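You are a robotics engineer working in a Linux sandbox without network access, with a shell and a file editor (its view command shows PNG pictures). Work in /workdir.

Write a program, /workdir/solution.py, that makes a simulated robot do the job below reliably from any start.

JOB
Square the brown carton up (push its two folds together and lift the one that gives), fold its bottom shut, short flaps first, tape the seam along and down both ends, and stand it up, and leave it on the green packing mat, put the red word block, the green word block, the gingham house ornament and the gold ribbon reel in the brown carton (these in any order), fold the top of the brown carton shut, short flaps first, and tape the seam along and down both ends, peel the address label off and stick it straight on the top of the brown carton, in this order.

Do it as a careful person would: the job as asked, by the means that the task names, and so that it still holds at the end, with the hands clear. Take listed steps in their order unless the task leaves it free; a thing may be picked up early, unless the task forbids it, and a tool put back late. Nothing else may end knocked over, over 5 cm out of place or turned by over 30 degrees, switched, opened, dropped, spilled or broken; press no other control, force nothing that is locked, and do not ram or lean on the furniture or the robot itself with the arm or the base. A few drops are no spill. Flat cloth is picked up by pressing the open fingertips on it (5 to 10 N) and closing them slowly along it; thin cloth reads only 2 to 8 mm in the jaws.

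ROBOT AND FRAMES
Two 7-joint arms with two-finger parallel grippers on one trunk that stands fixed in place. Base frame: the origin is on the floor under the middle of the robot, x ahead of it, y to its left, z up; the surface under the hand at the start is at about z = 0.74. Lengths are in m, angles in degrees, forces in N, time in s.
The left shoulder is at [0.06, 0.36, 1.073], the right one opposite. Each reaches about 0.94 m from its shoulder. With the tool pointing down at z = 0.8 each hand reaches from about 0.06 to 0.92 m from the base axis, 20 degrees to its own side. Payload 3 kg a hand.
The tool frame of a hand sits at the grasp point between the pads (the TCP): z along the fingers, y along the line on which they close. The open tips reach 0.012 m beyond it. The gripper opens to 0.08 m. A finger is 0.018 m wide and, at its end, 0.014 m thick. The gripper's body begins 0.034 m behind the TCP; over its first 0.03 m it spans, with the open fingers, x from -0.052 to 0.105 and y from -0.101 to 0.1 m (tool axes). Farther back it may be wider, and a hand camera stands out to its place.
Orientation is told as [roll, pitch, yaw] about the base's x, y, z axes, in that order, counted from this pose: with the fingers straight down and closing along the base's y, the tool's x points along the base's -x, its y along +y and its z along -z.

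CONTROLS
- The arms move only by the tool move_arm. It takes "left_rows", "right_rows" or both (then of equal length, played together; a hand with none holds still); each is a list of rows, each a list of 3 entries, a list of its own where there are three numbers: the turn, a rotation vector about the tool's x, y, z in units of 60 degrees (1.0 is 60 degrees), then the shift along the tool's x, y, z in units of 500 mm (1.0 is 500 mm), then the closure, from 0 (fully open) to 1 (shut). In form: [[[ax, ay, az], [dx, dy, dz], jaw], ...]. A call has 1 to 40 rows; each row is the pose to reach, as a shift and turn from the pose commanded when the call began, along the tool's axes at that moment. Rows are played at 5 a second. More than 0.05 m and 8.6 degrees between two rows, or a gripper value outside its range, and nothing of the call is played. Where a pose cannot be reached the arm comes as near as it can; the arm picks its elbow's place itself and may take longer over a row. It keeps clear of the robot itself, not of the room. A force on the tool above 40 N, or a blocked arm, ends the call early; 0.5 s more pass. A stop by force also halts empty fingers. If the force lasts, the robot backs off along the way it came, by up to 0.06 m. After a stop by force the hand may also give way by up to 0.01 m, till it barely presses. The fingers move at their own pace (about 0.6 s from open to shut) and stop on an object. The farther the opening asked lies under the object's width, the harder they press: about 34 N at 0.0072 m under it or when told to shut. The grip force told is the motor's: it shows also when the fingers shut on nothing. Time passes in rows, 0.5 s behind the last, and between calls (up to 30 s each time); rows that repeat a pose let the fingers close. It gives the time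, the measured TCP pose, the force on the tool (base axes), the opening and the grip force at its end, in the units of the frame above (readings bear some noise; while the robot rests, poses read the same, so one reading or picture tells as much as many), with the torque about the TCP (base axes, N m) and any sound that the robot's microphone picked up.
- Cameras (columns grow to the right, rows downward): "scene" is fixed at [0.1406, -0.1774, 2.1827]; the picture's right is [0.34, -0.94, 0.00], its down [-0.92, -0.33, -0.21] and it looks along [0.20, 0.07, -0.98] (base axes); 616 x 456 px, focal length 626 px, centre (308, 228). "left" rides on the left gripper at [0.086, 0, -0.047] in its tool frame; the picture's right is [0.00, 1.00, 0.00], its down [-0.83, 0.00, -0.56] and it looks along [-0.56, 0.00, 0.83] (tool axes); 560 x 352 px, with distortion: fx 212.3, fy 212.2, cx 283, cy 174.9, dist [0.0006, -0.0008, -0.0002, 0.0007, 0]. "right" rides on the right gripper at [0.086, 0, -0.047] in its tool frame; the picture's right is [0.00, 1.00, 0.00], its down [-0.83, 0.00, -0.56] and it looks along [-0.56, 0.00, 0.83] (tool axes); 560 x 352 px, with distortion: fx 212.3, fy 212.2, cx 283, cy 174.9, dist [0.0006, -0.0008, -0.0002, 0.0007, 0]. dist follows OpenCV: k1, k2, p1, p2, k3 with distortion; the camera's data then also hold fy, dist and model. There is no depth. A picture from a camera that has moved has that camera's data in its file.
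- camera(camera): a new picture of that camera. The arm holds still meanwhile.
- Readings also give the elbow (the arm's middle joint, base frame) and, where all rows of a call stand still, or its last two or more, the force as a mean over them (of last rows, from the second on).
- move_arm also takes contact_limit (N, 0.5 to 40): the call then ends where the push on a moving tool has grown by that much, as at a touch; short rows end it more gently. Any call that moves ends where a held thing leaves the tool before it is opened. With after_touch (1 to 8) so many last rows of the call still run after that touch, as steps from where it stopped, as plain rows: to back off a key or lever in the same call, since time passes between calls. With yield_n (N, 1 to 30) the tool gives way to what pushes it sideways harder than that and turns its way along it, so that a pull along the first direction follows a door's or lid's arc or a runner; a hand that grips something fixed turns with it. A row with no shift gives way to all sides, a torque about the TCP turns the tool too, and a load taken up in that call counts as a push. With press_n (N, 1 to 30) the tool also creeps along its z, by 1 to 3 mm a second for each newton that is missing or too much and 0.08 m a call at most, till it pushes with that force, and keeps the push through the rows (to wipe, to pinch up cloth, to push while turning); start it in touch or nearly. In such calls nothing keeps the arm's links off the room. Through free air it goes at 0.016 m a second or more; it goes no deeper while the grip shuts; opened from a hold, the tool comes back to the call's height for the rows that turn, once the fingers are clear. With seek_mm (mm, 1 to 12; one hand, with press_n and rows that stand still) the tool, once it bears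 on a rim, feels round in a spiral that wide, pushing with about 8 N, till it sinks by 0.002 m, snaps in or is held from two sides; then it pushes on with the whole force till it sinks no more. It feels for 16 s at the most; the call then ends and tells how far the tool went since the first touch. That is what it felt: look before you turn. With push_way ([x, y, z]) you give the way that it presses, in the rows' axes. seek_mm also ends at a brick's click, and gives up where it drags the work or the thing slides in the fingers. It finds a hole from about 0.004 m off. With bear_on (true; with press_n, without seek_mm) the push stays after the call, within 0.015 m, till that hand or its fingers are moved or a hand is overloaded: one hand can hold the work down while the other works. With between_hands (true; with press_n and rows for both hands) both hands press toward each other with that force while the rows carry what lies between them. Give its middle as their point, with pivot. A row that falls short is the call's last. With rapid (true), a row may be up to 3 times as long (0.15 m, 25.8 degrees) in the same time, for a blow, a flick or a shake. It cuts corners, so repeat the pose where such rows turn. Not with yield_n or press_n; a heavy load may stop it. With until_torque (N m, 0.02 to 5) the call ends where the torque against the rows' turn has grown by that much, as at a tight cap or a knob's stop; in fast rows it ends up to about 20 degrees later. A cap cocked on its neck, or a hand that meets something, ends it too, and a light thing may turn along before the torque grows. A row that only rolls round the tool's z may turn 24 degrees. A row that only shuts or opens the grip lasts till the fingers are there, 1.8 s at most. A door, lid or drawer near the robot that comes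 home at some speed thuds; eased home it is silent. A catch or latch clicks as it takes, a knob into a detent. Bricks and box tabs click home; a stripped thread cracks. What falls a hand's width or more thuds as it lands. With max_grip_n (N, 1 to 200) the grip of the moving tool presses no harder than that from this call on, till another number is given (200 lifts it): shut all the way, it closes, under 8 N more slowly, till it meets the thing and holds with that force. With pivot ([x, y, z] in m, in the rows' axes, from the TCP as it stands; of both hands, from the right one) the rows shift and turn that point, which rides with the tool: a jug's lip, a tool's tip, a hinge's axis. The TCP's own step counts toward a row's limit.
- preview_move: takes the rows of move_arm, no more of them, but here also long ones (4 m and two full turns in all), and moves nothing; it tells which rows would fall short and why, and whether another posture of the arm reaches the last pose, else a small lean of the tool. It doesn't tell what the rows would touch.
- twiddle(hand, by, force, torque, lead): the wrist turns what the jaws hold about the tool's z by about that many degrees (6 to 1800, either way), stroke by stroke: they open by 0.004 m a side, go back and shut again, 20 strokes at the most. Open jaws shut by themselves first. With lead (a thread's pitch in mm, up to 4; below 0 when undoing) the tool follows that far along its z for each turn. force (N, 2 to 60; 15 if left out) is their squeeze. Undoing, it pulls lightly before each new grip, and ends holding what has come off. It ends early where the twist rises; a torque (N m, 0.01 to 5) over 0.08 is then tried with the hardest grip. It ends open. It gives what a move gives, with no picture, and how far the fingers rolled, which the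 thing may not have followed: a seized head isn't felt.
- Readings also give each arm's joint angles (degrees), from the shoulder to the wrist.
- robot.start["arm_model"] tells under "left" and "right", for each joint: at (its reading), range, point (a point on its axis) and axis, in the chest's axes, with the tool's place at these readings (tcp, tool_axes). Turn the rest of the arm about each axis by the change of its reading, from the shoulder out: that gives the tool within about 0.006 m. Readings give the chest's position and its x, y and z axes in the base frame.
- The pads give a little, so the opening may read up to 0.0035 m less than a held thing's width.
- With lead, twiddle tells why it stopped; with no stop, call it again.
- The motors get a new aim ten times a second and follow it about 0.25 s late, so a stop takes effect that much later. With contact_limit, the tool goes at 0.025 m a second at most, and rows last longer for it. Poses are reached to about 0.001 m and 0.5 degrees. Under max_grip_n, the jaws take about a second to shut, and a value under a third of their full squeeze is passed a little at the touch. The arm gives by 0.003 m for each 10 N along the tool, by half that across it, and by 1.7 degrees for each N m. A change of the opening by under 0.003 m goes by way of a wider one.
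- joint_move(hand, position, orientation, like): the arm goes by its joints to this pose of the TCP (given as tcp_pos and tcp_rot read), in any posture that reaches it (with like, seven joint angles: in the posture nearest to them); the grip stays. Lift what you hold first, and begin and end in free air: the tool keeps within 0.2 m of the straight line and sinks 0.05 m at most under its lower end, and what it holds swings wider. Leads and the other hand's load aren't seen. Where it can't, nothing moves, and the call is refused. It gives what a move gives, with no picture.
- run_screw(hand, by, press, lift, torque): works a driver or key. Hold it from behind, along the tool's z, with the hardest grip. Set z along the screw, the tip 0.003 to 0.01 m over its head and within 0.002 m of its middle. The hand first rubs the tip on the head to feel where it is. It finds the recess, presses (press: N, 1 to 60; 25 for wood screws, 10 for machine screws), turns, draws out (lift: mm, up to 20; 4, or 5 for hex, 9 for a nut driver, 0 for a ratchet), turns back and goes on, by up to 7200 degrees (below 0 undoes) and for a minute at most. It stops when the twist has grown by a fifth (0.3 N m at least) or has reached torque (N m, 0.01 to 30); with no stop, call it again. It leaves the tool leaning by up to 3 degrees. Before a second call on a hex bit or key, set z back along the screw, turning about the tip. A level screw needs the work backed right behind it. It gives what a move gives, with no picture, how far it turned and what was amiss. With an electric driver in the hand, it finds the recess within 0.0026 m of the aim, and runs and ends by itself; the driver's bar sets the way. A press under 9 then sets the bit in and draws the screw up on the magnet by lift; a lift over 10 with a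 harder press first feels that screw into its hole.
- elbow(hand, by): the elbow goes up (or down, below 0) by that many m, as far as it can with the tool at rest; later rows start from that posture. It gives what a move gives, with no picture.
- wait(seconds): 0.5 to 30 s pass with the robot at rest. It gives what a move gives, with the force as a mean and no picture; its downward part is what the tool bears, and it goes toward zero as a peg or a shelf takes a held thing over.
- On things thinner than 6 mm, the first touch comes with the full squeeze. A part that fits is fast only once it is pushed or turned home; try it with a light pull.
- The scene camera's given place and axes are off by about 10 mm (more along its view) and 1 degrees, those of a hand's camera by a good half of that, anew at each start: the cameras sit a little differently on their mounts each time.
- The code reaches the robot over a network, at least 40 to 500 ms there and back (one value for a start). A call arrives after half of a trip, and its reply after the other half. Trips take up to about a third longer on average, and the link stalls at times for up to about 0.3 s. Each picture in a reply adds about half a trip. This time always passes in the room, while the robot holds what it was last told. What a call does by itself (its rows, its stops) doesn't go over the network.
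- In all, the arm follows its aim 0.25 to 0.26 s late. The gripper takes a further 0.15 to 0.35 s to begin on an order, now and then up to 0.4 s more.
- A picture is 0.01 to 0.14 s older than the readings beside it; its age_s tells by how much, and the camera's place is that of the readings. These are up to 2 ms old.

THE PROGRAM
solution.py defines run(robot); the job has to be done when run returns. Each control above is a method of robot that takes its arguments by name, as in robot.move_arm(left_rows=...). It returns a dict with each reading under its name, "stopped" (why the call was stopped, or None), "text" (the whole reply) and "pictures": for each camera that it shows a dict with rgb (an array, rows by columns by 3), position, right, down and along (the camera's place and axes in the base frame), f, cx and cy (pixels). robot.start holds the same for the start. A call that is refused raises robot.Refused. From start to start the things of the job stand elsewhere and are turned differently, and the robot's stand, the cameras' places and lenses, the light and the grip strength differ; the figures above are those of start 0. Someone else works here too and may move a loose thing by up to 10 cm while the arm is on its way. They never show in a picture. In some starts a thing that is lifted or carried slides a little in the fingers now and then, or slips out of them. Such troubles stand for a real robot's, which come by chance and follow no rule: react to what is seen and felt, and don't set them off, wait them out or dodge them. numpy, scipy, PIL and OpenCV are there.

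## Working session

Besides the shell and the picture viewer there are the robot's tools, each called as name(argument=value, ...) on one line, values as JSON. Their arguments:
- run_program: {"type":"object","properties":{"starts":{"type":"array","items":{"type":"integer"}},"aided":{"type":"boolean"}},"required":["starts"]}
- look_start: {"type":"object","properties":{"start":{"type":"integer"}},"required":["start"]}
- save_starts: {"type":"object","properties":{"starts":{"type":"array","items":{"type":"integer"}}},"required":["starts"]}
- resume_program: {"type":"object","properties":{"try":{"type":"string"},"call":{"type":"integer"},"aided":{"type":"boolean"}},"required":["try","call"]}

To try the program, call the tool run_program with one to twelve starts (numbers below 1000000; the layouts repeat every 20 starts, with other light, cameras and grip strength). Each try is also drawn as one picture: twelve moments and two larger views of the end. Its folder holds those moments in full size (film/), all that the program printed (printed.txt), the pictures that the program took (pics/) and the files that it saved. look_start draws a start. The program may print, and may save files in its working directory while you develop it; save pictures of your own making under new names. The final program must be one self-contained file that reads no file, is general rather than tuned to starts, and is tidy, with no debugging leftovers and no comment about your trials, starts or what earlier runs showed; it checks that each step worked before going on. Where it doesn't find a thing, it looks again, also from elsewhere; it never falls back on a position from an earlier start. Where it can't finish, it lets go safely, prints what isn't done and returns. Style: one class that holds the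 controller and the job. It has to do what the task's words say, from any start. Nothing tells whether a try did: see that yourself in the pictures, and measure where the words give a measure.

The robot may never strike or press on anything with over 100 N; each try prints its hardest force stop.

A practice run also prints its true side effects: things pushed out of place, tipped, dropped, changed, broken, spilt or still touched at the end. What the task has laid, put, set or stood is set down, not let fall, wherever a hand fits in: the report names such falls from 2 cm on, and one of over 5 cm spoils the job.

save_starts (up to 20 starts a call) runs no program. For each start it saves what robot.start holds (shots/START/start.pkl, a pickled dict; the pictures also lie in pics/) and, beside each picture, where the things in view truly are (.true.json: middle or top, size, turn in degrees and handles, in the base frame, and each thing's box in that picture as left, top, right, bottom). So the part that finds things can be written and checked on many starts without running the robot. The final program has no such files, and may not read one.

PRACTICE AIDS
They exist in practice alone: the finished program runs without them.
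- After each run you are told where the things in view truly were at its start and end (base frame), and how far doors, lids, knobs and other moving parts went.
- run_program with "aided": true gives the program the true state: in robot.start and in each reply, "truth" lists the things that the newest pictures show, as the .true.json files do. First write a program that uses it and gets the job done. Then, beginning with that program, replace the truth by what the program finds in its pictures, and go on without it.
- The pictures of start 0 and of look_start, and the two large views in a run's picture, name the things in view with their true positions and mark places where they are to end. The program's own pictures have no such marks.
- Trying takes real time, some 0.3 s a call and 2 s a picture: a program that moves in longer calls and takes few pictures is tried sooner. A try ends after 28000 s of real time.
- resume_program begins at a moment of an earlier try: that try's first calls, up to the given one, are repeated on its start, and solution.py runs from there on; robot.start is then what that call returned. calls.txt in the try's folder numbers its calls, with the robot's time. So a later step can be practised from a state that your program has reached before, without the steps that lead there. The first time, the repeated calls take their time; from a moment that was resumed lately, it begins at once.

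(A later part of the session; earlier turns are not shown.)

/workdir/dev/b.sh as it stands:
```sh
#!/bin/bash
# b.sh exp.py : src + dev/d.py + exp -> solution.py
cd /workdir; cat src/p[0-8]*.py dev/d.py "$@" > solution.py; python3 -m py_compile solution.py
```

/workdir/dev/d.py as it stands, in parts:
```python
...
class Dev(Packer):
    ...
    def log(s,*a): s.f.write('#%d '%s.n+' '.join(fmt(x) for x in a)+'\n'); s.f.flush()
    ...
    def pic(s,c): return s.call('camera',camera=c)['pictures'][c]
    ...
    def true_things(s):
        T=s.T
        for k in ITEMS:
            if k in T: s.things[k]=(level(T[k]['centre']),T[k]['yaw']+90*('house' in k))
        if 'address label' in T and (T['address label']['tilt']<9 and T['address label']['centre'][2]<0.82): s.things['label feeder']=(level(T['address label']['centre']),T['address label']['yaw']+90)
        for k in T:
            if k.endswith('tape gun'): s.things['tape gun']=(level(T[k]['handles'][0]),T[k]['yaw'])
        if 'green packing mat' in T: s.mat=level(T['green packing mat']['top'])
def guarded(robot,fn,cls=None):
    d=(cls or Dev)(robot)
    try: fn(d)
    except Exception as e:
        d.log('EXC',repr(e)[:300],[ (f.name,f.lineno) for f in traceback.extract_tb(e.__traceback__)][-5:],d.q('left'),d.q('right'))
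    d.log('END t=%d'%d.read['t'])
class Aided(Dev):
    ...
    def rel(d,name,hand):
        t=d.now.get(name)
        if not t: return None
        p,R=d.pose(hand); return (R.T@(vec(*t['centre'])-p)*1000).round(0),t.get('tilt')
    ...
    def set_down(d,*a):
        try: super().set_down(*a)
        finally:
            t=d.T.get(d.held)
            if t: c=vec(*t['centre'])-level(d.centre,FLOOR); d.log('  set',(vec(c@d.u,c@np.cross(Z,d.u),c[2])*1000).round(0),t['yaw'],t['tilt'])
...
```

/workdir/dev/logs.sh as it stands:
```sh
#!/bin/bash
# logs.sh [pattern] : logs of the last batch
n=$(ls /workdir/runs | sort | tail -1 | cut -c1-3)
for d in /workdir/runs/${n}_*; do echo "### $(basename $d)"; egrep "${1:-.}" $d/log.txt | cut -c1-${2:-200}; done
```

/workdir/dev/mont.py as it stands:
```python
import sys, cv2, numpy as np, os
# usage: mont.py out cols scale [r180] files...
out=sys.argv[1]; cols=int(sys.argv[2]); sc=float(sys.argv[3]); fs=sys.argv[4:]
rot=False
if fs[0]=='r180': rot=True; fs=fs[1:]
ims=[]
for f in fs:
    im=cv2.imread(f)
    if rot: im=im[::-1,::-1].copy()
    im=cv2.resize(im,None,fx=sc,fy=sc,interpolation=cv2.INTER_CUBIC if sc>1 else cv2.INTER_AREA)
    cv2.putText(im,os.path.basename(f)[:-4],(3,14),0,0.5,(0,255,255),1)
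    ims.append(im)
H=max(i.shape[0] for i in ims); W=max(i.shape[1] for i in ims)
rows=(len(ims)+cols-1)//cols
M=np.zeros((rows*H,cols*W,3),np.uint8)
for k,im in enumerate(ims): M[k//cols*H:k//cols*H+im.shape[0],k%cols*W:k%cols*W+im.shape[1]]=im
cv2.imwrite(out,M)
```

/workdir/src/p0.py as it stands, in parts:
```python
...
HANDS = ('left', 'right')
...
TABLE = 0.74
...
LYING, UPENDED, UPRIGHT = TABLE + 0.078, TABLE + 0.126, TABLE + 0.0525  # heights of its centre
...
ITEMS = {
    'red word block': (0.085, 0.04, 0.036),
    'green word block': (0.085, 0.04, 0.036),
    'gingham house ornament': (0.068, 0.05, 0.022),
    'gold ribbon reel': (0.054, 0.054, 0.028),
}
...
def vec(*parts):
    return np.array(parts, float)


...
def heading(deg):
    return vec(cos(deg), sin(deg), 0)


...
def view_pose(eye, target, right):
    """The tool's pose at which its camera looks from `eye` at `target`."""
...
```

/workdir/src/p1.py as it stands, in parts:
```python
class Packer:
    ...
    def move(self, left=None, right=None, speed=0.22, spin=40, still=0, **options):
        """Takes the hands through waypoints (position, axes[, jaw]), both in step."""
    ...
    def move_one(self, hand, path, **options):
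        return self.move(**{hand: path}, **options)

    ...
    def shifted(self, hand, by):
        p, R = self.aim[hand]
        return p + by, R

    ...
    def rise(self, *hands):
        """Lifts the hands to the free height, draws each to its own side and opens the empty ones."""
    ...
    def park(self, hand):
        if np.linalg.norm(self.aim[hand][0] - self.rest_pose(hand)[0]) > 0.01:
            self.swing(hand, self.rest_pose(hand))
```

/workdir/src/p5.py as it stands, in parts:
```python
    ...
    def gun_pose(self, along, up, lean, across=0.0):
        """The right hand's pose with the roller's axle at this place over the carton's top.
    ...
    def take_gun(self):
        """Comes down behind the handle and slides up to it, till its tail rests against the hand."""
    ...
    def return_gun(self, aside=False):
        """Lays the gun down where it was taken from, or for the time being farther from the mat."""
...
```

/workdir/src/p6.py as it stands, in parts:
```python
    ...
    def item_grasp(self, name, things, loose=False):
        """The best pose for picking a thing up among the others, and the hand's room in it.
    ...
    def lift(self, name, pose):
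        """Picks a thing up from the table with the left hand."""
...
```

View /workdir/view/a.png

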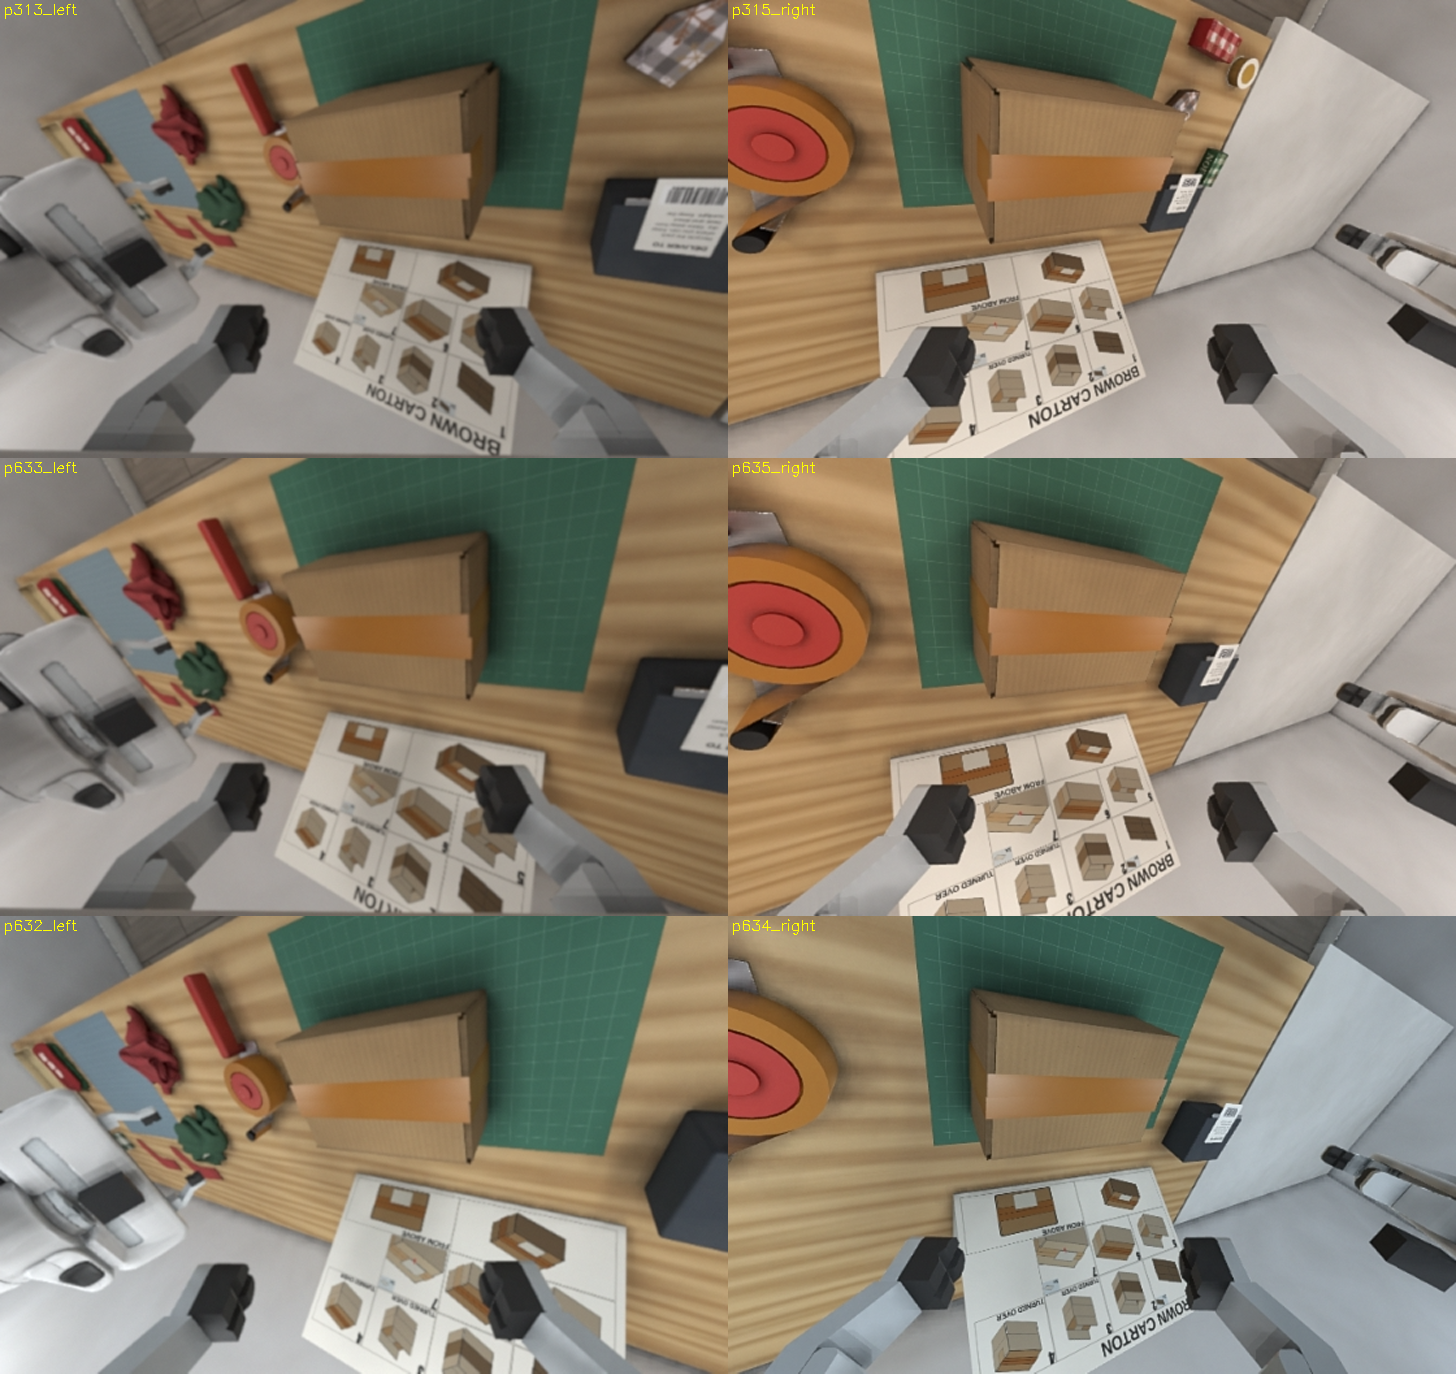

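```bash
cd /workdir; cat > dev/y3.py <<'E'
class Slip(Dev):
    held=None; prev=None; pos={}
    def find(d,name,*a): d.pic('scene') if name not in d.things else None; d.true_things()
    def follow(d,name,hand,pose): return pose
    def call(d,control,**a):
        r=super().call(control,**a)
        for k,t in d.now.items():
            c=vec(*t.get('centre',t.get('top')))
            if d.held and k==d.held[0]:
                p,R=d.pose(d.held[1]); rel=R.T@(c-p)*1000; w=d.read[d.held[1]+'_grip_width']
                if d.prev is None or np.linalg.norm(rel-d.prev)>2.5: d.log('  rel',k[:9],'t=%.1f'%(d.read['t']-d.t0),rel.round(0),t['yaw'],t['tilt'],w,'z',p[2],control); d.prev=rel
            elif k in d.pos and np.linalg.norm(c-d.pos[k])>0.01 and 'flap' not in k and 'wall' not in k: d.log('  MOVED',k,d.pos[k],c,t['yaw'],t['tilt'])
            d.pos[k]=c
        return r
    def grip(d,hand,jaw,**o):
        if jaw<1: d.held=None
        w=super().grip(hand,jaw,**o)
        if jaw==1: d.held=(d.name,hand); d.prev=None; d.t0=d.read['t']
        return w
def job(d):
    d.move(*(view_pose(vec(0.42,y,1.2),vec(0.53,y,TABLE),Y) for y in (0.12,-0.42))); d.pic('right'); d.pic('left'); d.true_things()
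    d.mat=d.mat if d.mat is not None else vec(.5,-.14,0)
    d.name='red tape gun'; d.u=heading(-145); d.centre=vec(.54,-.13,UPRIGHT)
    def attempt(f):
        try: f()
        except Trouble as e:
            d.log('TROUBLE',str(e)[:80]); d.held=None
            for h in HANDS:
                for k in range(2):
                    try: d.move_one(h,(*d.shifted(h,0.02*Z),0.0))
                    except Trouble: pass
            d.rise(*HANDS); d.carried=None
    def gun():
        d.take_gun()
        for pose in (d.gun_pose(0.1,0.09,35),d.gun_pose(-0.155,0.085,30),d.gun_pose(-0.15,-0.02,3),d.gun_pose(0,0.02,-22),d.gun_pose(0.134,0,68),d.gun_pose(0.22,0.1,50,0.05)): d.move(right=pose)
        d.return_gun()
    attempt(gun); d.park('right'); d.centre=None
    for name in ITEMS:
        def item():
            d.name=name; d.true_things(); pose,room=d.item_grasp(name,d.things,loose=True); d.lift(name,pose)
            d.move(left=d.shifted('left',-0.1*Y+0.05*Z),speed=0.1); d.move(left=d.shifted('left',0.1*Y-0.05*Z),speed=0.1); d.set_down(pose)
        attempt(item)
def run(robot): guarded(robot,job,Slip)
E
dev/b.sh dev/y3.py; cat dev/vh.py dev/v6.py
```

```text
import sys,glob,json,time,os; sys.path.insert(0,'/workdir')
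from solution import *
np.set_printoptions(precision=1,suppress=True,linewidth=200)
class Off(Packer):
    def __init__(s): s.mount={h:np.zeros(6) for h in HANDS}; s.jaw={h:0 for h in HANDS}; s.things={}; s.T={}
    def call(s,c,camera): return {'pictures':{camera:s.P}}
    def load(s,f):
        f=f[:-4] if f.endswith('png') else f; P=json.load(open(f+'.json')); P['rgb']=cv2.imread(f+'.png')[:,:,::-1].copy(); s.P=P; s.T=P['truth']
        v=s.picture(f.split('_')[-1]); v['rgb']=P['rgb']; v['T']=P['truth']; v['name']=f; return v
def draw(v,model,place,yaw,sc=2):
    im=cv2.resize(v['rgb'][:,:,::-1],None,fx=sc,fy=sc,interpolation=cv2.INTER_CUBIC)
    for cue,pts,w in model(v,place,yaw,0.002):
        if cue in('edge cos',):
            for a,b in zip(*project(v,pts)): cv2.circle(im,(int(a*sc+sc/2),int(b*sc+sc/2)),1,(255,255,0),-1)
    return im
def tile(ims,cols,out='/workdir/view/a.png'):
    ims=[i if i.ndim==3 else cv2.cvtColor((np.clip(i,0,1)*255).astype(np.uint8),cv2.COLOR_GRAY2BGR) for i in ims]
    ims+=[ims[0]*0]*(-len(ims)%cols); cv2.imwrite(out,np.vstack([np.hstack(ims[i:i+cols]) for i in range(0,len(ims),cols)]))
def err(p,y,tp,ty,per=360): return '(%4.1f %4.1f %4.1f)'%(*((p-tp)[:2]*1000),wrap(y-ty,per))
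from vh import *
ims=[]
for f,z,dep,c,yaw,fl in (('043_start0/p004_right',UPENDED,OPEN_END,(.49,-.14),-90,(-45,-45,0,0)),('043_start0/p042_right',UPENDED,OPEN_END,(.54,-.13),-145,(45,45,90,90)),('044_start0/p031_right',LYING,SHUT_END,(.49,-.14),-90,(0,0,0,0)),('051_start0/p075_right',UPRIGHT,SHUT_END,(.52,-.15),-88,(-45,-45,90,90))):
    o=Off(); v=o.load('/workdir/runs/'+f); o.centre=vec(*c,z); o.u=heading(yaw); o.depth=dep; o.flaps=dict(zip([(l,h) for l in (True,False) for h in HANDS],fl))
    t=time.time(); r=o.fit_carton([v],0.03,10,{True:20,False:9}); print(r[0],r[1]*1000,r[2],list(r[3].values()),time.time()-t)
    ims.append(draw(v,o.carton_model(r[3]),r[1],r[2],sc=1.5))
tile(ims,2)
```

run_program(starts=[61,100,102,103,104,105,106,108], aided=true)

```text
start 61: the program ran to its end; ended at 156 s after 86 calls; force stops 0; side effects: none; picture: runs/063_start61/film.png
truly, at the start (base frame, m): brown carton middle [0.397, -0.161, 0.742], turned -73.0 degrees; green packing mat top [0.466, -0.185, 0.74], turned -90.0 degrees; red word block middle [0.34, 0.088, 0.758], turned -98.0 degrees; brown carton inside top [0.354, -0.174, 0.818], turned -73.0 degrees; green word block middle [0.342, 0.201, 0.758], turned 87.0 degrees; gingham house ornament middle [0.513, 0.035, 0.751], turned -8.0 degrees; gold ribbon reel middle [0.44, 0.174, 0.754], turned -46.0 degrees; address label middle [0.633, 0.122, 0.815], turned -73.0 degrees; label feeder middle [0.669, 0.134, 0.777], turned -73.0 degrees; brown carton back top flap middle [0.526, -0.278, 0.751], turned to 0.0 degrees (shut 90.0, open 0.0); brown carton back wall middle [0.441, -0.304, 0.751], turned to 178.0 degrees (shut 90.0, open 0.0); brown carton front top flap middle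 [0.482, -0.134, 0.742], turned to 0.0 degrees (shut 90.0, open 0.0); brown carton left top flap middle [0.468, -0.102, 0.748], turned to 0.0 degrees (shut 90.0, open 0.0); brown carton left wall middle [0.386, -0.127, 0.748], turned to 2.0 degrees (shut 90.0, open 0.0); brown carton back bottom flap middle [0.356, -0.33, 0.751], turned to 0.0 degrees (shut 90.0, open 0.0); brown carton front bottom flap middle [0.312, -0.187, 0.742], turned to 0.0 degrees (shut 90.0, open 0.0)
truly, at the end (base frame, m): brown carton middle [0.397, -0.161, 0.742], turned -73.0 degrees; green packing mat top [0.466, -0.185, 0.74], turned -90.0 degrees; red word block middle [0.341, 0.087, 0.758], turned -98.0 degrees; brown carton inside top [0.354, -0.174, 0.818], turned -73.0 degrees; green word block middle [0.342, 0.201, 0.758], turned 87.0 degrees; gingham house ornament middle [0.513, 0.035, 0.751], turned -8.0 degrees; gold ribbon reel middle [0.439, 0.174, 0.754], turned -46.0 degrees; address label middle [0.633, 0.122, 0.815], turned -73.0 degrees; label feeder middle [0.669, 0.134, 0.777], turned -73.0 degrees; red tape gun middle [0.492, -0.475, 0.769], turned -8.0 degrees; brown carton right bottom flap middle [0.37, -0.362, 0.744], turned to -0.0 degrees (shut 90.0, open 0.0); brown carton right wall middle [0.451, -0.338, 0.744], turned to 2.0 degrees (shut 90.0, open 0.0); brown carton left top flap middle [0.468, -0.102, 0.748], turned to 0.0 degrees (shut 90.0, open 0.0); brown carton back bottom flap middle [0.356, -0.33, 0.751], turned to 0.0 degrees (shut 90.0, open 0.0); brown carton back wall middle [0.441, -0.304, 0.751], turned to 178.0 degrees (shut 90.0, open 0.0); brown carton right top flap middle [0.532, -0.312, 0.744], turned to -0.0 degrees (shut 90.0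, open 0.0)
truly, parts that move: brown carton back top flap turns from 90 (shut) to 0 (open) degrees: 0 at the start, 0 to 0 on the way, 0 at the end; brown carton back wall turns from 90 (shut) to 0 (open) degrees: 178 at the start, 178 to 178 on the way, 178 at the end; brown carton front top flap turns from 90 (shut) to 0 (open) degrees: 0 at the start, 0 to 0 on the way, 0 at the end; brown carton left top flap turns from 90 (shut) to 0 (open) degrees: 0 at the start, 0 to 0 on the way, 0 at the end; brown carton left wall turns from 90 (shut) to 0 (open) degrees: 2 at the start, 2 to 2 on the way, 2 at the end; brown carton back bottom flap turns from 90 (shut) to 0 (open) degrees: 0 at the start, 0 to 0 on the way, 0 at the end; brown carton front bottom flap turns from 90 (shut) to 0 (open) degrees: 0 at the start, 0 to 0 on the way, 0 at the end; brown carton left bottom flap turns from 90 (shut) to 0 (open) degrees: 0 at the start, 0 to 0 on the way, 0 at the end

start 100: the program ran to its end; ended at 158 s after 80 calls; force stops 0; side effects: none; picture: runs/063_start100/film.png
truly, at the start (base frame, m): green packing mat top [0.466, -0.185, 0.74], turned -90.0 degrees; red word block middle [0.48, 0.197, 0.758], turned 6.0 degrees; brown carton inside top [0.416, -0.161, 0.818], turned -80.0 degrees; green word block middle [0.363, 0.28, 0.758], turned -130.0 degrees; gingham house ornament middle [0.381, 0.039, 0.751], turned -166.0 degrees; gold ribbon reel middle [0.38, 0.152, 0.754], turned 53.0 degrees; address label middle [0.611, 0.14, 0.815], turned -110.0 degrees; label feeder middle [0.647, 0.127, 0.777], turned -110.0 degrees; brown carton back top flap middle [0.574, -0.286, 0.751], turned to 0.0 degrees (shut 90.0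, open 0.0); brown carton right top flap middle [0.576, -0.321, 0.744], turned to -0.0 degrees (shut 90.0, open 0.0); carton leaflet middle [0.868, -0.276, 0.873], turned -83.0 degrees; brown carton back wall middle [0.486, -0.301, 0.751], turned to 178.0 degrees (shut 90.0, open 0.0); brown carton front top flap middle [0.548, -0.138, 0.742], turned to 0.0 degrees (shut 90.0, open 0.0); brown carton right wall middle [0.492, -0.336, 0.744], turned to 2.0 degrees (shut 90.0, open 0.0); brown carton left top flap middle [0.538, -0.104, 0.748], turned to 0.0 degrees (shut 90.0, open 0.0); brown carton left wall middle [0.454, -0.119, 0.748], turned to 2.0 degrees (shut 90.0, open 0.0)
truly, at the end (base frame, m): brown carton middle [0.46, -0.153, 0.742], turned -80.0 degrees; green packing mat top [0.466, -0.185, 0.74], turned -90.0 degrees; red word block middle [0.53, 0.146, 0.758], turned 5.0 degrees; brown carton inside top [0.416, -0.161, 0.818], turned -80.0 degrees; green word block middle [0.362, 0.28, 0.758], turned -130.0 degrees; gingham house ornament middle [0.381, 0.039, 0.751], turned -166.0 degrees; gold ribbon reel middle [0.381, 0.153, 0.754], turned 53.0 degrees; address label middle [0.611, 0.14, 0.815], turned -110.0 degrees; label feeder middle [0.647, 0.127, 0.777], turned -110.0 degrees; red tape gun middle [0.49, -0.521, 0.769], turned 24.0 degrees; brown carton left wall middle [0.454, -0.119, 0.748], turned to 2.0 degrees (shut 90.0, open 0.0); brown carton left bottom flap middle [0.371, -0.133, 0.748], turned to 0.0 degrees (shut 90.0, open 0.0); brown carton left top flap middle [0.538, -0.104, 0.748], turned to 0.0 degrees (shut 90.0, open 0.0); brown carton front bottom flap middle [0.373, -0.169, 0.742], turned to 0.0 degrees (shut 90.0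, open 0.0); brown carton front top flap middle [0.548, -0.138, 0.742], turned to 0.0 degrees (shut 90.0, open 0.0); red t-shirt middle [0.427, -0.862, 0.762], its own corners (two of the hem, then the upper outer ends) [[0.483, -0.817, 0.756], [0.48, -0.849, 0.741], [0.423, -0.834, 0.741], [0.48, -0.966, 0.741]], the middle of its top edge [0.392, -0.878, 0.744], 23% lying open
truly, parts that move: brown carton back top flap turns from 90 (shut) to 0 (open) degrees: 0 at the start, 0 to 0 on the way, 0 at the end; brown carton right top flap turns from 90 (shut) to 0 (open) degrees: -0 at the start, -0 to -0 on the way, -0 at the end; brown carton back wall turns from 90 (shut) to 0 (open) degrees: 178 at the start, 178 to 178 on the way, 178 at the end; brown carton front top flap turns from 90 (shut) to 0 (open) degrees: 0 at the start, 0 to 0 on the way, 0 at the end; brown carton right wall turns from 90 (shut) to 0 (open) degrees: 2 at the start, 2 to 2 on the way, 2 at the end; brown carton left top flap turns from 90 (shut) to 0 (open) degrees: 0 at the start, 0 to 0 on the way, 0 at the end; brown carton left wall turns from 90 (shut) to 0 (open) degrees: 2 at the start, 2 to 2 on the way, 2 at the end; brown carton right bottom flap turns from 90 (shut) to 0 (open) degrees: -0 at the start, -0 to -0 on the way, -0 at the end

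start 102: the program ran to its end; ended at 154 s after 86 calls; force stops 0; side effects: none; picture: runs/063_start102/film.png
truly, at the start (base frame, m): brown carton middle [0.488, -0.127, 0.742], turned -106.0 degrees; green packing mat top [0.516, -0.135, 0.74], turned -90.0 degrees; red word block middle [0.375, 0.141, 0.758], turned 21.0 degrees; brown carton inside top [0.445, -0.115, 0.818], turned -106.0 degrees; green word block middle [0.399, 0.253, 0.758], turned -101.0 degrees; gingham house ornament middle [0.518, 0.153, 0.751], turned 92.0 degrees; gold ribbon reel middle [0.527, 0.248, 0.754], turned 137.0 degrees; address label middle [0.654, 0.126, 0.815], turned -86.0 degrees; brown carton back top flap middle [0.533, -0.295, 0.751], turned to 0.0 degrees (shut 90.0, open 0.0); red tape gun middle [0.599, -0.453, 0.769], turned -3.0 degrees; label feeder middle [0.692, 0.129, 0.777], turned -86.0 degrees; brown carton front top flap middle [0.573, -0.151, 0.742], turned to 0.0 degrees (shut 90.0, open 0.0); brown carton back wall middle [0.448, -0.271, 0.751], turned to 178.0 degrees (shut 90.0, open 0.0); brown carton left top flap middle [0.579, -0.116, 0.748], turned to 0.0 degrees (shut 90.0, open 0.0); brown carton left bottom flap middle [0.415, -0.07, 0.748], turned to 0.0 degrees (shut 90.0, open 0.0); carton leaflet middle [0.892, -0.149, 0.873], turned -86.0 degrees
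truly, at the end (base frame, m): brown carton middle [0.488, -0.127, 0.742], turned -106.0 degrees; green packing mat top [0.516, -0.135, 0.74], turned -90.0 degrees; red word block middle [0.374, 0.147, 0.758], turned 21.0 degrees; brown carton inside top [0.445, -0.115, 0.818], turned -106.0 degrees; green word block middle [0.398, 0.252, 0.758], turned -101.0 degrees; gingham house ornament middle [0.522, 0.151, 0.751], turned 84.0 degrees; gold ribbon reel middle [0.524, 0.246, 0.754], turned 137.0 degrees; address label middle [0.654, 0.126, 0.815], turned -86.0 degrees; label feeder middle [0.692, 0.129, 0.777], turned -86.0 degrees; red tape gun middle [0.597, -0.454, 0.769], turned -3.0 degrees; brown carton right top flap middle [0.52, -0.328, 0.744], turned to -0.0 degrees (shut 90.0, open 0.0); brown carton right wall middle [0.438, -0.305, 0.744], turned to 2.0 degrees (shut 90.0, open 0.0); brown carton back top flap middle [0.533, -0.295, 0.751], turned to 0.0 degrees (shut 90.0, open 0.0); brown carton back wall middle [0.448, -0.271, 0.751], turned to 178.0 degrees (shut 90.0, open 0.0); brown carton right bottom flap middle [0.356, -0.282, 0.744], turned to -0.0 degrees (shut 90.0, open 0.0); brown carton back bottom flap middle [0.362, -0.248, 0.751], turned to 0.0 degrees (shut 90.0, open 0.0)
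truly, parts that move: brown carton back top flap turns from 90 (shut) to 0 (open) degrees: 0 at the start, 0 to 0 on the way, 0 at the end; brown carton front top flap turns from 90 (shut) to 0 (open) degrees: 0 at the start, 0 to 0 on the way, 0 at the end; brown carton back wall turns from 90 (shut) to 0 (open) degrees: 178 at the start, 178 to 178 on the way, 178 at the end; brown carton left top flap turns from 90 (shut) to 0 (open) degrees: 0 at the start, 0 to 0 on the way, 0 at the end; brown carton left bottom flap turns from 90 (shut) to 0 (open) degrees: 0 at the start, 0 to 0 on the way, 0 at the end; brown carton back bottom flap turns from 90 (shut) to 0 (open) degrees: 0 at the start, 0 to 0 on the way, 0 at the end; brown carton left wall turns from 90 (shut) to 0 (open) degrees: 2 at the start, 2 to 2 on the way, 2 at the end; brown carton front bottom flap turns from 90 (shut) to 0 (open) degrees: 0 at the start, 0 to 0 on the way, 0 at the end

start 103: the program ran to its end; ended at 169 s after 86 calls; force stops 0; side effects: none; picture: runs/063_start103/film.png
truly, at the start (base frame, m): brown carton middle [0.538, -0.194, 0.742], turned -58.0 degrees; green packing mat top [0.516, -0.235, 0.74], turned -90.0 degrees; red word block middle [0.42, 0.044, 0.758], turned -64.0 degrees; brown carton inside top [0.501, -0.218, 0.818], turned -58.0 degrees; green word block middle [0.406, 0.152, 0.758], turned -90.0 degrees; gingham house ornament middle [0.521, 0.051, 0.751], turned -126.0 degrees; gold ribbon reel middle [0.535, 0.152, 0.754], turned -126.0 degrees; address label middle [0.723, 0.031, 0.815], turned -75.0 degrees; brown carton left bottom flap middle [0.448, -0.209, 0.748], turned to 0.0 degrees (shut 90.0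, open 0.0); brown carton front bottom flap middle [0.463, -0.241, 0.742], turned to 0.0 degrees (shut 90.0, open 0.0); brown carton left wall middle [0.52, -0.164, 0.748], turned to 2.0 degrees (shut 90.0, open 0.0); brown carton back bottom flap middle [0.543, -0.368, 0.751], turned to 0.0 degrees (shut 90.0, open 0.0); brown carton back wall middle [0.618, -0.321, 0.751], turned to 178.0 degrees (shut 90.0, open 0.0); brown carton left top flap middle [0.592, -0.119, 0.748], turned to 0.0 degrees (shut 90.0, open 0.0); brown carton front top flap middle [0.614, -0.147, 0.742], turned to 0.0 degrees (shut 90.0, open 0.0); brown carton back top flap middle [0.693, -0.274, 0.751], turned to 0.0 degrees (shut 90.0, open 0.0)
truly, at the end (base frame, m): brown carton middle [0.538, -0.194, 0.742], turned -58.0 degrees; green packing mat top [0.516, -0.235, 0.74], turned -90.0 degrees; red word block middle [0.42, 0.042, 0.758], turned -64.0 degrees; brown carton inside top [0.501, -0.218, 0.818], turned -58.0 degrees; green word block middle [0.405, 0.151, 0.758], turned -90.0 degrees; gingham house ornament middle [0.52, 0.051, 0.751], turned -126.0 degrees; gold ribbon reel middle [0.536, 0.153, 0.754], turned -126.0 degrees; address label middle [0.723, 0.031, 0.815], turned -75.0 degrees; label feeder middle [0.76, 0.041, 0.777], turned -75.0 degrees; red tape gun middle [0.594, -0.574, 0.769], turned 16.0 degrees; brown carton left top flap middle [0.592, -0.119, 0.748], turned to 0.0 degrees (shut 90.0, open 0.0); brown carton right bottom flap middle [0.565, -0.396, 0.744], turned to -0.0 degrees (shut 90.0, open 0.0); brown carton back bottom flap middle [0.543, -0.368, 0.751], turned to 0.0 degrees (shut 90.0, open 0.0); brown carton front top flap middle [0.614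, -0.147, 0.742], turned to 0.0 degrees (shut 90.0, open 0.0); brown carton left wall middle [0.52, -0.164, 0.748], turned to 2.0 degrees (shut 90.0, open 0.0); red t-shirt middle [0.477, -0.912, 0.762], its own corners (two of the hem, then the upper outer ends) [[0.533, -0.867, 0.756], [0.53, -0.898, 0.741], [0.473, -0.884, 0.741], [0.53, -1.016, 0.741]], the middle of its top edge [0.442, -0.928, 0.744], 23% lying open
truly, parts that move: brown carton left bottom flap turns from 90 (shut) to 0 (open) degrees: 0 at the start, 0 to 0 on the way, 0 at the end; brown carton front bottom flap turns from 90 (shut) to 0 (open) degrees: 0 at the start, 0 to 0 on the way, 0 at the end; brown carton left wall turns from 90 (shut) to 0 (open) degrees: 2 at the start, 2 to 2 on the way, 2 at the end; brown carton back bottom flap turns from 90 (shut) to 0 (open) degrees: 0 at the start, 0 to 0 on the way, 0 at the end; brown carton back wall turns from 90 (shut) to 0 (open) degrees: 178 at the start, 178 to 178 on the way, 178 at the end; brown carton left top flap turns from 90 (shut) to 0 (open) degrees: 0 at the start, 0 to 0 on the way, 0 at the end; brown carton front top flap turns from 90 (shut) to 0 (open) degrees: 0 at the start, 0 to 0 on the way, 0 at the end; brown carton back top flap turns from 90 (shut) to 0 (open) degrees: 0 at the start, 0 to 0 on the way, 0 at the end

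start 104: the program ran to its end; ended at 151 s after 80 calls; force stops 0; side effects: none; picture: runs/063_start104/film.png
truly, at the start (base frame, m): brown carton middle [0.479, -0.127, 0.742], turned -86.0 degrees; green packing mat top [0.566, -0.185, 0.74], turned -90.0 degrees; red word block middle [0.457, 0.063, 0.758], turned -95.0 degrees; brown carton inside top [0.435, -0.13, 0.818], turned -86.0 degrees; green word block middle [0.449, 0.202, 0.758], turned 51.0 degrees; gingham house ornament middle [0.604, 0.044, 0.751], turned 140.0 degrees; gold ribbon reel middle [0.572, 0.172, 0.754], turned 41.0 degrees; address label middle [0.663, 0.165, 0.815], turned -90.0 degrees; brown carton back top flap middle [0.578, -0.271, 0.751], turned to 0.0 degrees (shut 90.0, open 0.0); label feeder middle [0.701, 0.166, 0.777], turned -90.0 degrees; brown carton back wall middle [0.489, -0.277, 0.751], turned to 178.0 degrees (shut 90.0, open 0.0); brown carton front top flap middle [0.568, -0.122, 0.742], turned to 0.0 degrees (shut 90.0, open 0.0); brown carton left top flap middle [0.562, -0.087, 0.748], turned to 0.0 degrees (shut 90.0, open 0.0); carton leaflet middle [0.903, -0.241, 0.873], turned -80.0 degrees; red tape gun middle [0.567, -0.529, 0.769], turned 6.0 degrees; brown carton back bottom flap middle [0.4, -0.283, 0.751], turned to 0.0 degrees (shut 90.0, open 0.0)
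truly, at the end (base frame, m): brown carton middle [0.479, -0.127, 0.742], turned -86.0 degrees; green packing mat top [0.566, -0.185, 0.74], turned -90.0 degrees; red word block middle [0.527, 0.073, 0.758], turned -100.0 degrees; brown carton inside top [0.435, -0.13, 0.818], turned -86.0 degrees; green word block middle [0.45, 0.203, 0.758], turned 51.0 degrees; gingham house ornament middle [0.612, 0.046, 0.751], turned 129.0 degrees; gold ribbon reel middle [0.57, 0.172, 0.754], turned 42.0 degrees; address label middle [0.663, 0.165, 0.815], turned -90.0 degrees; label feeder middle [0.701, 0.166, 0.777], turned -90.0 degrees; brown carton left top flap middle [0.562, -0.087, 0.748], turned to 0.0 degrees (shut 90.0, open 0.0); red tape gun middle [0.564, -0.529, 0.769], turned 6.0 degrees; brown carton left wall middle [0.477, -0.092, 0.748], turned to 2.0 degrees (shut 90.0, open 0.0); brown carton front top flap middle [0.568, -0.122, 0.742], turned to 0.0 degrees (shut 90.0, open 0.0); brown carton left bottom flap middle [0.392, -0.098, 0.748], turned to 0.0 degrees (shut 90.0, open 0.0)
truly, parts that move: brown carton back top flap turns from 90 (shut) to 0 (open) degrees: 0 at the start, 0 to 0 on the way, 0 at the end; brown carton back wall turns from 90 (shut) to 0 (open) degrees: 178 at the start, 178 to 178 on the way, 178 at the end; brown carton front top flap turns from 90 (shut) to 0 (open) degrees: 0 at the start, 0 to 0 on the way, 0 at the end; brown carton left top flap turns from 90 (shut) to 0 (open) degrees: 0 at the start, 0 to 0 on the way, 0 at the end; brown carton back bottom flap turns from 90 (shut) to 0 (open) degrees: 0 at the start, 0 to 0 on the way, 0 at the end; brown carton left wall turns from 90 (shut) to 0 (open) degrees: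 2 at the start, 2 to 2 on the way, 2 at the end; brown carton front bottom flap turns from 90 (shut) to 0 (open) degrees: 0 at the start, 0 to 0 on the way, 0 at the end; brown carton left bottom flap turns from 90 (shut) to 0 (open) degrees: 0 at the start, 0 to 0 on the way, 0 at the end

start 105: the program ran to its end; ended at 154 s after 86 calls; force stops 0; side effects: none; picture: runs/063_start105/film.png
truly, at the start (base frame, m): green packing mat top [0.466, -0.135, 0.74], turned -90.0 degrees; red word block middle [0.505, 0.267, 0.758], turned 0.0 degrees; brown carton inside top [0.372, -0.055, 0.818], turned -56.0 degrees; green word block middle [0.331, 0.302, 0.758], turned 72.0 degrees; gingham house ornament middle [0.526, 0.181, 0.751], turned 36.0 degrees; gold ribbon reel middle [0.347, 0.184, 0.754], turned -24.0 degrees; address label middle [0.68, 0.125, 0.815], turned -60.0 degrees; carton leaflet middle [0.826, -0.181, 0.873], turned -93.0 degrees; brown carton back top flap middle [0.566, -0.105, 0.751], turned to 0.0 degrees (shut 90.0, open 0.0); brown carton back wall middle [0.492, -0.155, 0.751], turned to 178.0 degrees (shut 90.0, open 0.0); brown carton front top flap middle [0.483, 0.019, 0.742], turned to 0.0 degrees (shut 90.0, open 0.0); brown carton back bottom flap middle [0.419, -0.204, 0.751], turned to 0.0 degrees (shut 90.0, open 0.0); label feeder middle [0.713, 0.144, 0.777], turned -60.0 degrees; brown carton left top flap middle [0.46, 0.046, 0.748], turned to 0.0 degrees (shut 90.0, open 0.0); brown carton left wall middle [0.389, -0.001, 0.748], turned to 2.0 degrees (shut 90.0, open 0.0); brown carton front bottom flap middle [0.335, -0.08, 0.742], turned to 0.0 degrees (shut 90.0, open 0.0)
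truly, at the end (base frame, m): green packing mat top [0.466, -0.135, 0.74], turned -90.0 degrees; red word block middle [0.503, 0.269, 0.758], turned -31.0 degrees; brown carton inside top [0.372, -0.055, 0.818], turned -56.0 degrees; green word block middle [0.331, 0.304, 0.758], turned 72.0 degrees; gingham house ornament middle [0.526, 0.181, 0.751], turned 36.0 degrees; gold ribbon reel middle [0.348, 0.184, 0.754], turned -24.0 degrees; address label middle [0.68, 0.125, 0.815], turned -60.0 degrees; brown carton left top flap middle [0.46, 0.046, 0.748], turned to 0.0 degrees (shut 90.0, open 0.0); red tape gun middle [0.493, -0.473, 0.769], turned 20.0 degrees; brown carton left wall middle [0.389, -0.001, 0.748], turned to 2.0 degrees (shut 90.0, open 0.0); brown carton front top flap middle [0.483, 0.019, 0.742], turned to 0.0 degrees (shut 90.0, open 0.0); brown carton left bottom flap middle [0.319, -0.048, 0.748], turned to 0.0 degrees (shut 90.0, open 0.0); brown carton front bottom flap middle [0.335, -0.08, 0.742], turned to 0.0 degrees (shut 90.0, open 0.0); label feeder middle [0.713, 0.144, 0.777], turned -60.0 degrees; brown carton right bottom flap middle [0.441, -0.231, 0.744], turned to -0.0 degrees (shut 90.0, open 0.0); brown carton back bottom flap middle [0.419, -0.204, 0.751], turned to 0.0 degrees (shut 90.0, open 0.0)
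truly, parts that move: brown carton back top flap turns from 90 (shut) to 0 (open) degrees: 0 at the start, 0 to 0 on the way, 0 at the end; brown carton back wall turns from 90 (shut) to 0 (open) degrees: 178 at the start, 178 to 178 on the way, 178 at the end; brown carton front top flap turns from 90 (shut) to 0 (open) degrees: 0 at the start, 0 to 0 on the way, 0 at the end; brown carton back bottom flap turns from 90 (shut) to 0 (open) degrees: 0 at the start, 0 to 0 on the way, 0 at the end; brown carton left top flap turns from 90 (shut) to 0 (open) degrees: 0 at the start, 0 to 0 on the way, 0 at the end; brown carton left wall turns from 90 (shut) to 0 (open) degrees: 2 at the start, 2 to 2 on the way, 2 at the end; brown carton front bottom flap turns from 90 (shut) to 0 (open) degrees: 0 at the start, 0 to 0 on the way, 0 at the end; brown carton left bottom flap turns from 90 (shut) to 0 (open) degrees: 0 at the start, 0 to 0 on the way, 0 at the end

start 106: the program ran to its end; ended at 153 s after 86 calls; force stops 0; side effects: none; picture: runs/063_start106/film.png
truly, at the start (base frame, m): green packing mat top [0.466, -0.185, 0.74], turned -90.0 degrees; red word block middle [0.386, 0.069, 0.758], turned -143.0 degrees; brown carton inside top [0.461, -0.141, 0.818], turned -58.0 degrees; green word block middle [0.341, 0.173, 0.758], turned 46.0 degrees; gingham house ornament middle [0.503, 0.115, 0.751], turned -48.0 degrees; gold ribbon reel middle [0.514, 0.214, 0.754], turned -178.0 degrees; address label middle [0.633, 0.108, 0.815], turned -59.0 degrees; brown carton back bottom flap middle [0.504, -0.291, 0.751], turned to 0.0 degrees (shut 90.0, open 0.0); brown carton back wall middle [0.579, -0.243, 0.751],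 turned to 178.0 degrees (shut 90.0, open 0.0); brown carton front bottom flap middle [0.424, -0.164, 0.742], turned to 0.0 degrees (shut 90.0, open 0.0); brown carton left bottom flap middle [0.408, -0.132, 0.748], turned to 0.0 degrees (shut 90.0, open 0.0); brown carton back top flap middle [0.654, -0.196, 0.751], turned to 0.0 degrees (shut 90.0, open 0.0); brown carton left wall middle [0.48, -0.087, 0.748], turned to 2.0 degrees (shut 90.0, open 0.0); label feeder middle [0.666, 0.127, 0.777], turned -59.0 degrees; brown carton front top flap middle [0.574, -0.069, 0.742], turned to 0.0 degrees (shut 90.0, open 0.0); brown carton left top flap middle [0.552, -0.042, 0.748], turned to 0.0 degrees (shut 90.0, open 0.0)
truly, at the end (base frame, m): brown carton middle [0.499, -0.117, 0.742], turned -58.0 degrees; green packing mat top [0.466, -0.185, 0.74], turned -90.0 degrees; red word block middle [0.387, 0.068, 0.758], turned -144.0 degrees; brown carton inside top [0.461, -0.141, 0.818], turned -58.0 degrees; green word block middle [0.342, 0.175, 0.758], turned 46.0 degrees; gingham house ornament middle [0.503, 0.115, 0.751], turned -48.0 degrees; gold ribbon reel middle [0.514, 0.213, 0.754], turned -178.0 degrees; address label middle [0.633, 0.108, 0.815], turned -59.0 degrees; label feeder middle [0.666, 0.127, 0.777], turned -59.0 degrees; red tape gun middle [0.51, -0.481, 0.769], turned -10.0 degrees; brown carton left top flap middle [0.552, -0.042, 0.748], turned to 0.0 degrees (shut 90.0, open 0.0); brown carton front top flap middle [0.574, -0.069, 0.742], turned to 0.0 degrees (shut 90.0, open 0.0); brown carton left wall middle [0.48, -0.087, 0.748], turned to 2.0 degrees (shut 90.0, open 0.0); brown carton back bottom flap middle [0.504, -0.291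, 0.751], turned to 0.0 degrees (shut 90.0, open 0.0); red t-shirt middle [0.426, -0.863, 0.762], its own corners (two of the hem, then the upper outer ends) [[0.482, -0.817, 0.756], [0.479, -0.849, 0.741], [0.423, -0.834, 0.741], [0.48, -0.966, 0.741]], the middle of its top edge [0.392, -0.879, 0.744], 23% lying open
truly, parts that move: brown carton back bottom flap turns from 90 (shut) to 0 (open) degrees: 0 at the start, 0 to 0 on the way, 0 at the end; brown carton back wall turns from 90 (shut) to 0 (open) degrees: 178 at the start, 178 to 178 on the way, 178 at the end; brown carton front bottom flap turns from 90 (shut) to 0 (open) degrees: 0 at the start, 0 to 0 on the way, 0 at the end; brown carton left bottom flap turns from 90 (shut) to 0 (open) degrees: 0 at the start, 0 to 0 on the way, 0 at the end; brown carton back top flap turns from 90 (shut) to 0 (open) degrees: 0 at the start, 0 to 0 on the way, 0 at the end; brown carton left wall turns from 90 (shut) to 0 (open) degrees: 2 at the start, 2 to 2 on the way, 2 at the end; brown carton front top flap turns from 90 (shut) to 0 (open) degrees: 0 at the start, 0 to 0 on the way, 0 at the end; brown carton left top flap turns from 90 (shut) to 0 (open) degrees: 0 at the start, 0 to 0 on the way, 0 at the end

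start 108: the program ran to its end; ended at 188 s after 86 calls; force stops 0; side effects: none; picture: runs/063_start108/film.png
truly, at the start (base frame, m): brown carton middle [0.505, -0.078, 0.742], turned -66.0 degrees; green packing mat top [0.516, -0.085, 0.74], turned -90.0 degrees; red word block middle [0.397, 0.192, 0.758], turned 143.0 degrees; brown carton inside top [0.464, -0.096, 0.818], turned -66.0 degrees; green word block middle [0.397, 0.37, 0.758], turned 133.0 degrees; gingham house ornament middle [0.5, 0.166, 0.751], turned 4.0 degrees; gold ribbon reel middle [0.507, 0.303, 0.754], turned -47.0 degrees; address label middle [0.702, 0.217, 0.815], turned -126.0 degrees; brown carton back wall middle [0.565, -0.215, 0.751], turned to 178.0 degrees (shut 90.0, open 0.0); brown carton back bottom flap middle [0.484, -0.251, 0.751], turned to 0.0 degrees (shut 90.0, open 0.0); brown carton front bottom flap middle [0.424, -0.114, 0.742], turned to 0.0 degrees (shut 90.0, open 0.0); brown carton left wall middle [0.491, -0.046, 0.748], turned to 2.0 degrees (shut 90.0, open 0.0); brown carton left bottom flap middle [0.413, -0.08, 0.748], turned to 0.0 degrees (shut 90.0, open 0.0); brown carton back top flap middle [0.647, -0.18, 0.751], turned to 0.0 degrees (shut 90.0, open 0.0); brown carton front top flap middle [0.586, -0.042, 0.742], turned to 0.0 degrees (shut 90.0, open 0.0); brown carton left top flap middle [0.568, -0.012, 0.748], turned to 0.0 degrees (shut 90.0, open 0.0)
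truly, at the end (base frame, m): brown carton middle [0.505, -0.078, 0.742], turned -66.0 degrees; green packing mat top [0.516, -0.085, 0.74], turned -90.0 degrees; red word block middle [0.397, 0.192, 0.758], turned 143.0 degrees; brown carton inside top [0.464, -0.096, 0.818], turned -66.0 degrees; green word block middle [0.397, 0.37, 0.758], turned 133.0 degrees; gingham house ornament middle [0.503, 0.162, 0.751], turned 15.0 degrees; gold ribbon reel middle [0.506, 0.303, 0.754], turned -47.0 degrees; address label middle [0.702, 0.217, 0.815], turned -126.0 degrees; label feeder middle [0.733, 0.195, 0.777], turned -126.0 degrees; red tape gun middle [0.602, -0.387, 0.769], turned 21.0 degrees; brown carton back bottom flap middle [0.484, -0.251, 0.751], turned to 0.0 degrees (shut 90.0, open 0.0); brown carton back wall middle [0.565, -0.215, 0.751], turned to 178.0 degrees (shut 90.0, open 0.0); brown carton left top flap middle [0.568, -0.012, 0.748], turned to 0.0 degrees (shut 90.0, open 0.0)
truly, parts that move: brown carton back wall turns from 90 (shut) to 0 (open) degrees: 178 at the start, 178 to 178 on the way, 178 at the end; brown carton back bottom flap turns from 90 (shut) to 0 (open) degrees: 0 at the start, 0 to 0 on the way, 0 at the end; brown carton front bottom flap turns from 90 (shut) to 0 (open) degrees: 0 at the start, 0 to 0 on the way, 0 at the end; brown carton left wall turns from 90 (shut) to 0 (open) degrees: 2 at the start, 2 to 2 on the way, 2 at the end; brown carton left bottom flap turns from 90 (shut) to 0 (open) degrees: 0 at the start, 0 to 0 on the way, 0 at the end; brown carton back top flap turns from 90 (shut) to 0 (open) degrees: 0 at the start, 0 to 0 on the way, 0 at the end; brown carton front top flap turns from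 90 (shut) to 0 (open) degrees: 0 at the start, 0 to 0 on the way, 0 at the end; brown carton left top flap turns from 90 (shut) to 0 (open) degrees: 0 at the start, 0 to 0 on the way, 0 at the end
```

```bash
cd /workdir; dev/logs.sh . 130
```

```text
### 063_start100
#11   rel red tape  t=1.4 [-38.,17.,11.] 24.000 0 0.022 z 0.788 move_arm
#29   MOVED red word block [0.48,0.197,0.758] [0.522,0.152,0.758] 5.000 0
#30   MOVED red word block [0.522,0.152,0.758] [0.53,0.146,0.758] 5.000 0
#30 TROUBLE something is in the way of the hand
#41   rel green wor t=1.2 [-8.,0.,18.] -130.000 0 0.039 z 0.791 move_arm
#56   rel gingham h t=1.2 [0.,-0.,11.] -166.000 0 0.049 z 0.776 move_arm
#71   rel gold ribb t=1.3 [-5.,1.,11.] 53.000 0 0.053 z 0.781 move_arm
#80 END t=158
### 063_start102
#11   rel red tape  t=1.2 [-38.,17.,11.] -3.000 1 0.022 z 0.788 move_arm
#32   rel red word  t=1.1 [-14.,0.,10.] 22.000 0 0.040 z 0.789 move_arm
#47   rel green wor t=1.0 [-12.,-0.,12.] -101.000 0 0.040 z 0.788 move_arm
#62   rel gingham h t=1.0 [-6.,-1.,8.] 84.000 0 0.053 z 0.775 move_arm
#77   rel gold ribb t=1.0 [0.,1.,14.] 137.000 0 0.053 z 0.782 move_arm
#86 END t=154
### 063_start103
#11   rel red tape  t=1.5 [-37.,18.,12.] 16.000 0 0.022 z 0.789 move_arm
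#32   rel red word  t=1.2 [-8.,1.,18.] -64.000 0 0.039 z 0.790 move_arm
#35   rel red word  t=7.5 [-8.,-0.,20.] -64.000 2 0.039 z 0.974 move_arm
#47   rel green wor t=1.3 [-12.,-0.,12.] -90.000 0 0.040 z 0.789 move_arm
#62   rel gingham h t=1.2 [1.,-0.,10.] -126.000 0 0.049 z 0.776 move_arm
#77   rel gold ribb t=1.2 [-2.,1.,13.] -126.000 0 0.053 z 0.782 move_arm
#86 END t=168
### 063_start104
#11   rel red tape  t=1.2 [-37.,17.,11.] 6.000 0 0.022 z 0.788 move_arm
#29   MOVED red word block [0.457,0.063,0.758] [0.52,0.072,0.758] -99.000 0
#30 TROUBLE something is in the way of the hand
#41   rel green wor t=1.2 [-13.,0.,13.] 51.000 0 0.040 z 0.791 move_arm
#56   rel gingham h t=1.1 [-7.,0.,9.] 129.000 0 0.052 z 0.775 move_arm
#71   rel gold ribb t=1.0 [-4.,0.,12.] 42.000 0 0.053 z 0.781 move_arm
#80 END t=151
### 063_start105
#11   rel red tape  t=1.2 [-38.,17.,11.] 20.000 0 0.022 z 0.788 move_arm
#32   rel red word  t=1.0 [-6.,-1.,20.] -31.000 0 0.039 z 0.791 move_arm
#47   rel green wor t=1.0 [-17.,0.,11.] 72.000 0 0.040 z 0.790 move_arm
#62   rel gingham h t=1.0 [-2.,0.,10.] 36.000 0 0.050 z 0.776 move_arm
#77   rel gold ribb t=1.0 [-8.,0.,11.] -24.000 0 0.053 z 0.781 move_arm
#86 END t=154
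### 063_start106
#11   rel red tape  t=1.9 [-37.,17.,12.] -10.000 0 0.022 z 0.789 move_arm
#32   rel red word  t=1.0 [-13.,1.,10.] -143.000 0 0.040 z 0.789 move_arm
#47   rel green wor t=1.0 [-13.,0.,11.] 46.000 0 0.040 z 0.789 move_arm
#62   rel gingham h t=1.1 [-5.,-0.,9.] -48.000 0 0.049 z 0.776 move_arm
#77   rel gold ribb t=1.0 [0.,-0.,11.] -178.000 0 0.053 z 0.782 move_arm
#86 END t=152
### 063_start108
#11   rel red tape  t=1.5 [-37.,17.,11.] 21.000 0 0.022 z 0.789 move_arm
#32   rel red word  t=1.4 [-6.,0.,18.] 143.000 0 0.040 z 0.790 move_arm
#47   rel green wor t=1.4 [-11.,0.,14.] 133.000 0 0.040 z 0.790 move_arm
#62   rel gingham h t=1.4 [-5.,1.,11.] 15.000 0 0.053 z 0.776 move_arm
#77   rel gold ribb t=1.5 [-1.,0.,13.] -47.000 0 0.053 z 0.782 move_arm
#86 END t=187
### 063_start61
#11   rel red tape  t=1.2 [-38.,18.,11.] -8.000 0 0.022 z 0.789 move_arm
#32   rel red word  t=1.1 [-15.,-0.,12.] -98.000 0 0.039 z 0.790 move_arm
#47   rel green wor t=1.0 [-15.,0.,11.] 87.000 0 0.039 z 0.790 move_arm
#62   rel gingham h t=1.0 [-5.,-0.,8.] -8.000 0 0.049 z 0.775 move_arm
#77   rel gold ribb t=1.0 [-1.,0.,13.] -46.000 0 0.053 z 0.782 move_arm
#86 END t=155
```

```bash
cd /workdir; ls runs/062_start61/film; python3 dev/mont.py view/a.png 2 1 $(ls runs/062_start61/film/* | tail -4)
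```

```text
00_0s.png
01_9s.png
02_15s.png
03_48s.png
04_56s.png
05_62s.png
06_62s.png
07_68s.png
08_75s.png
09_80s.png
10_87s.png
11_87s.png
```

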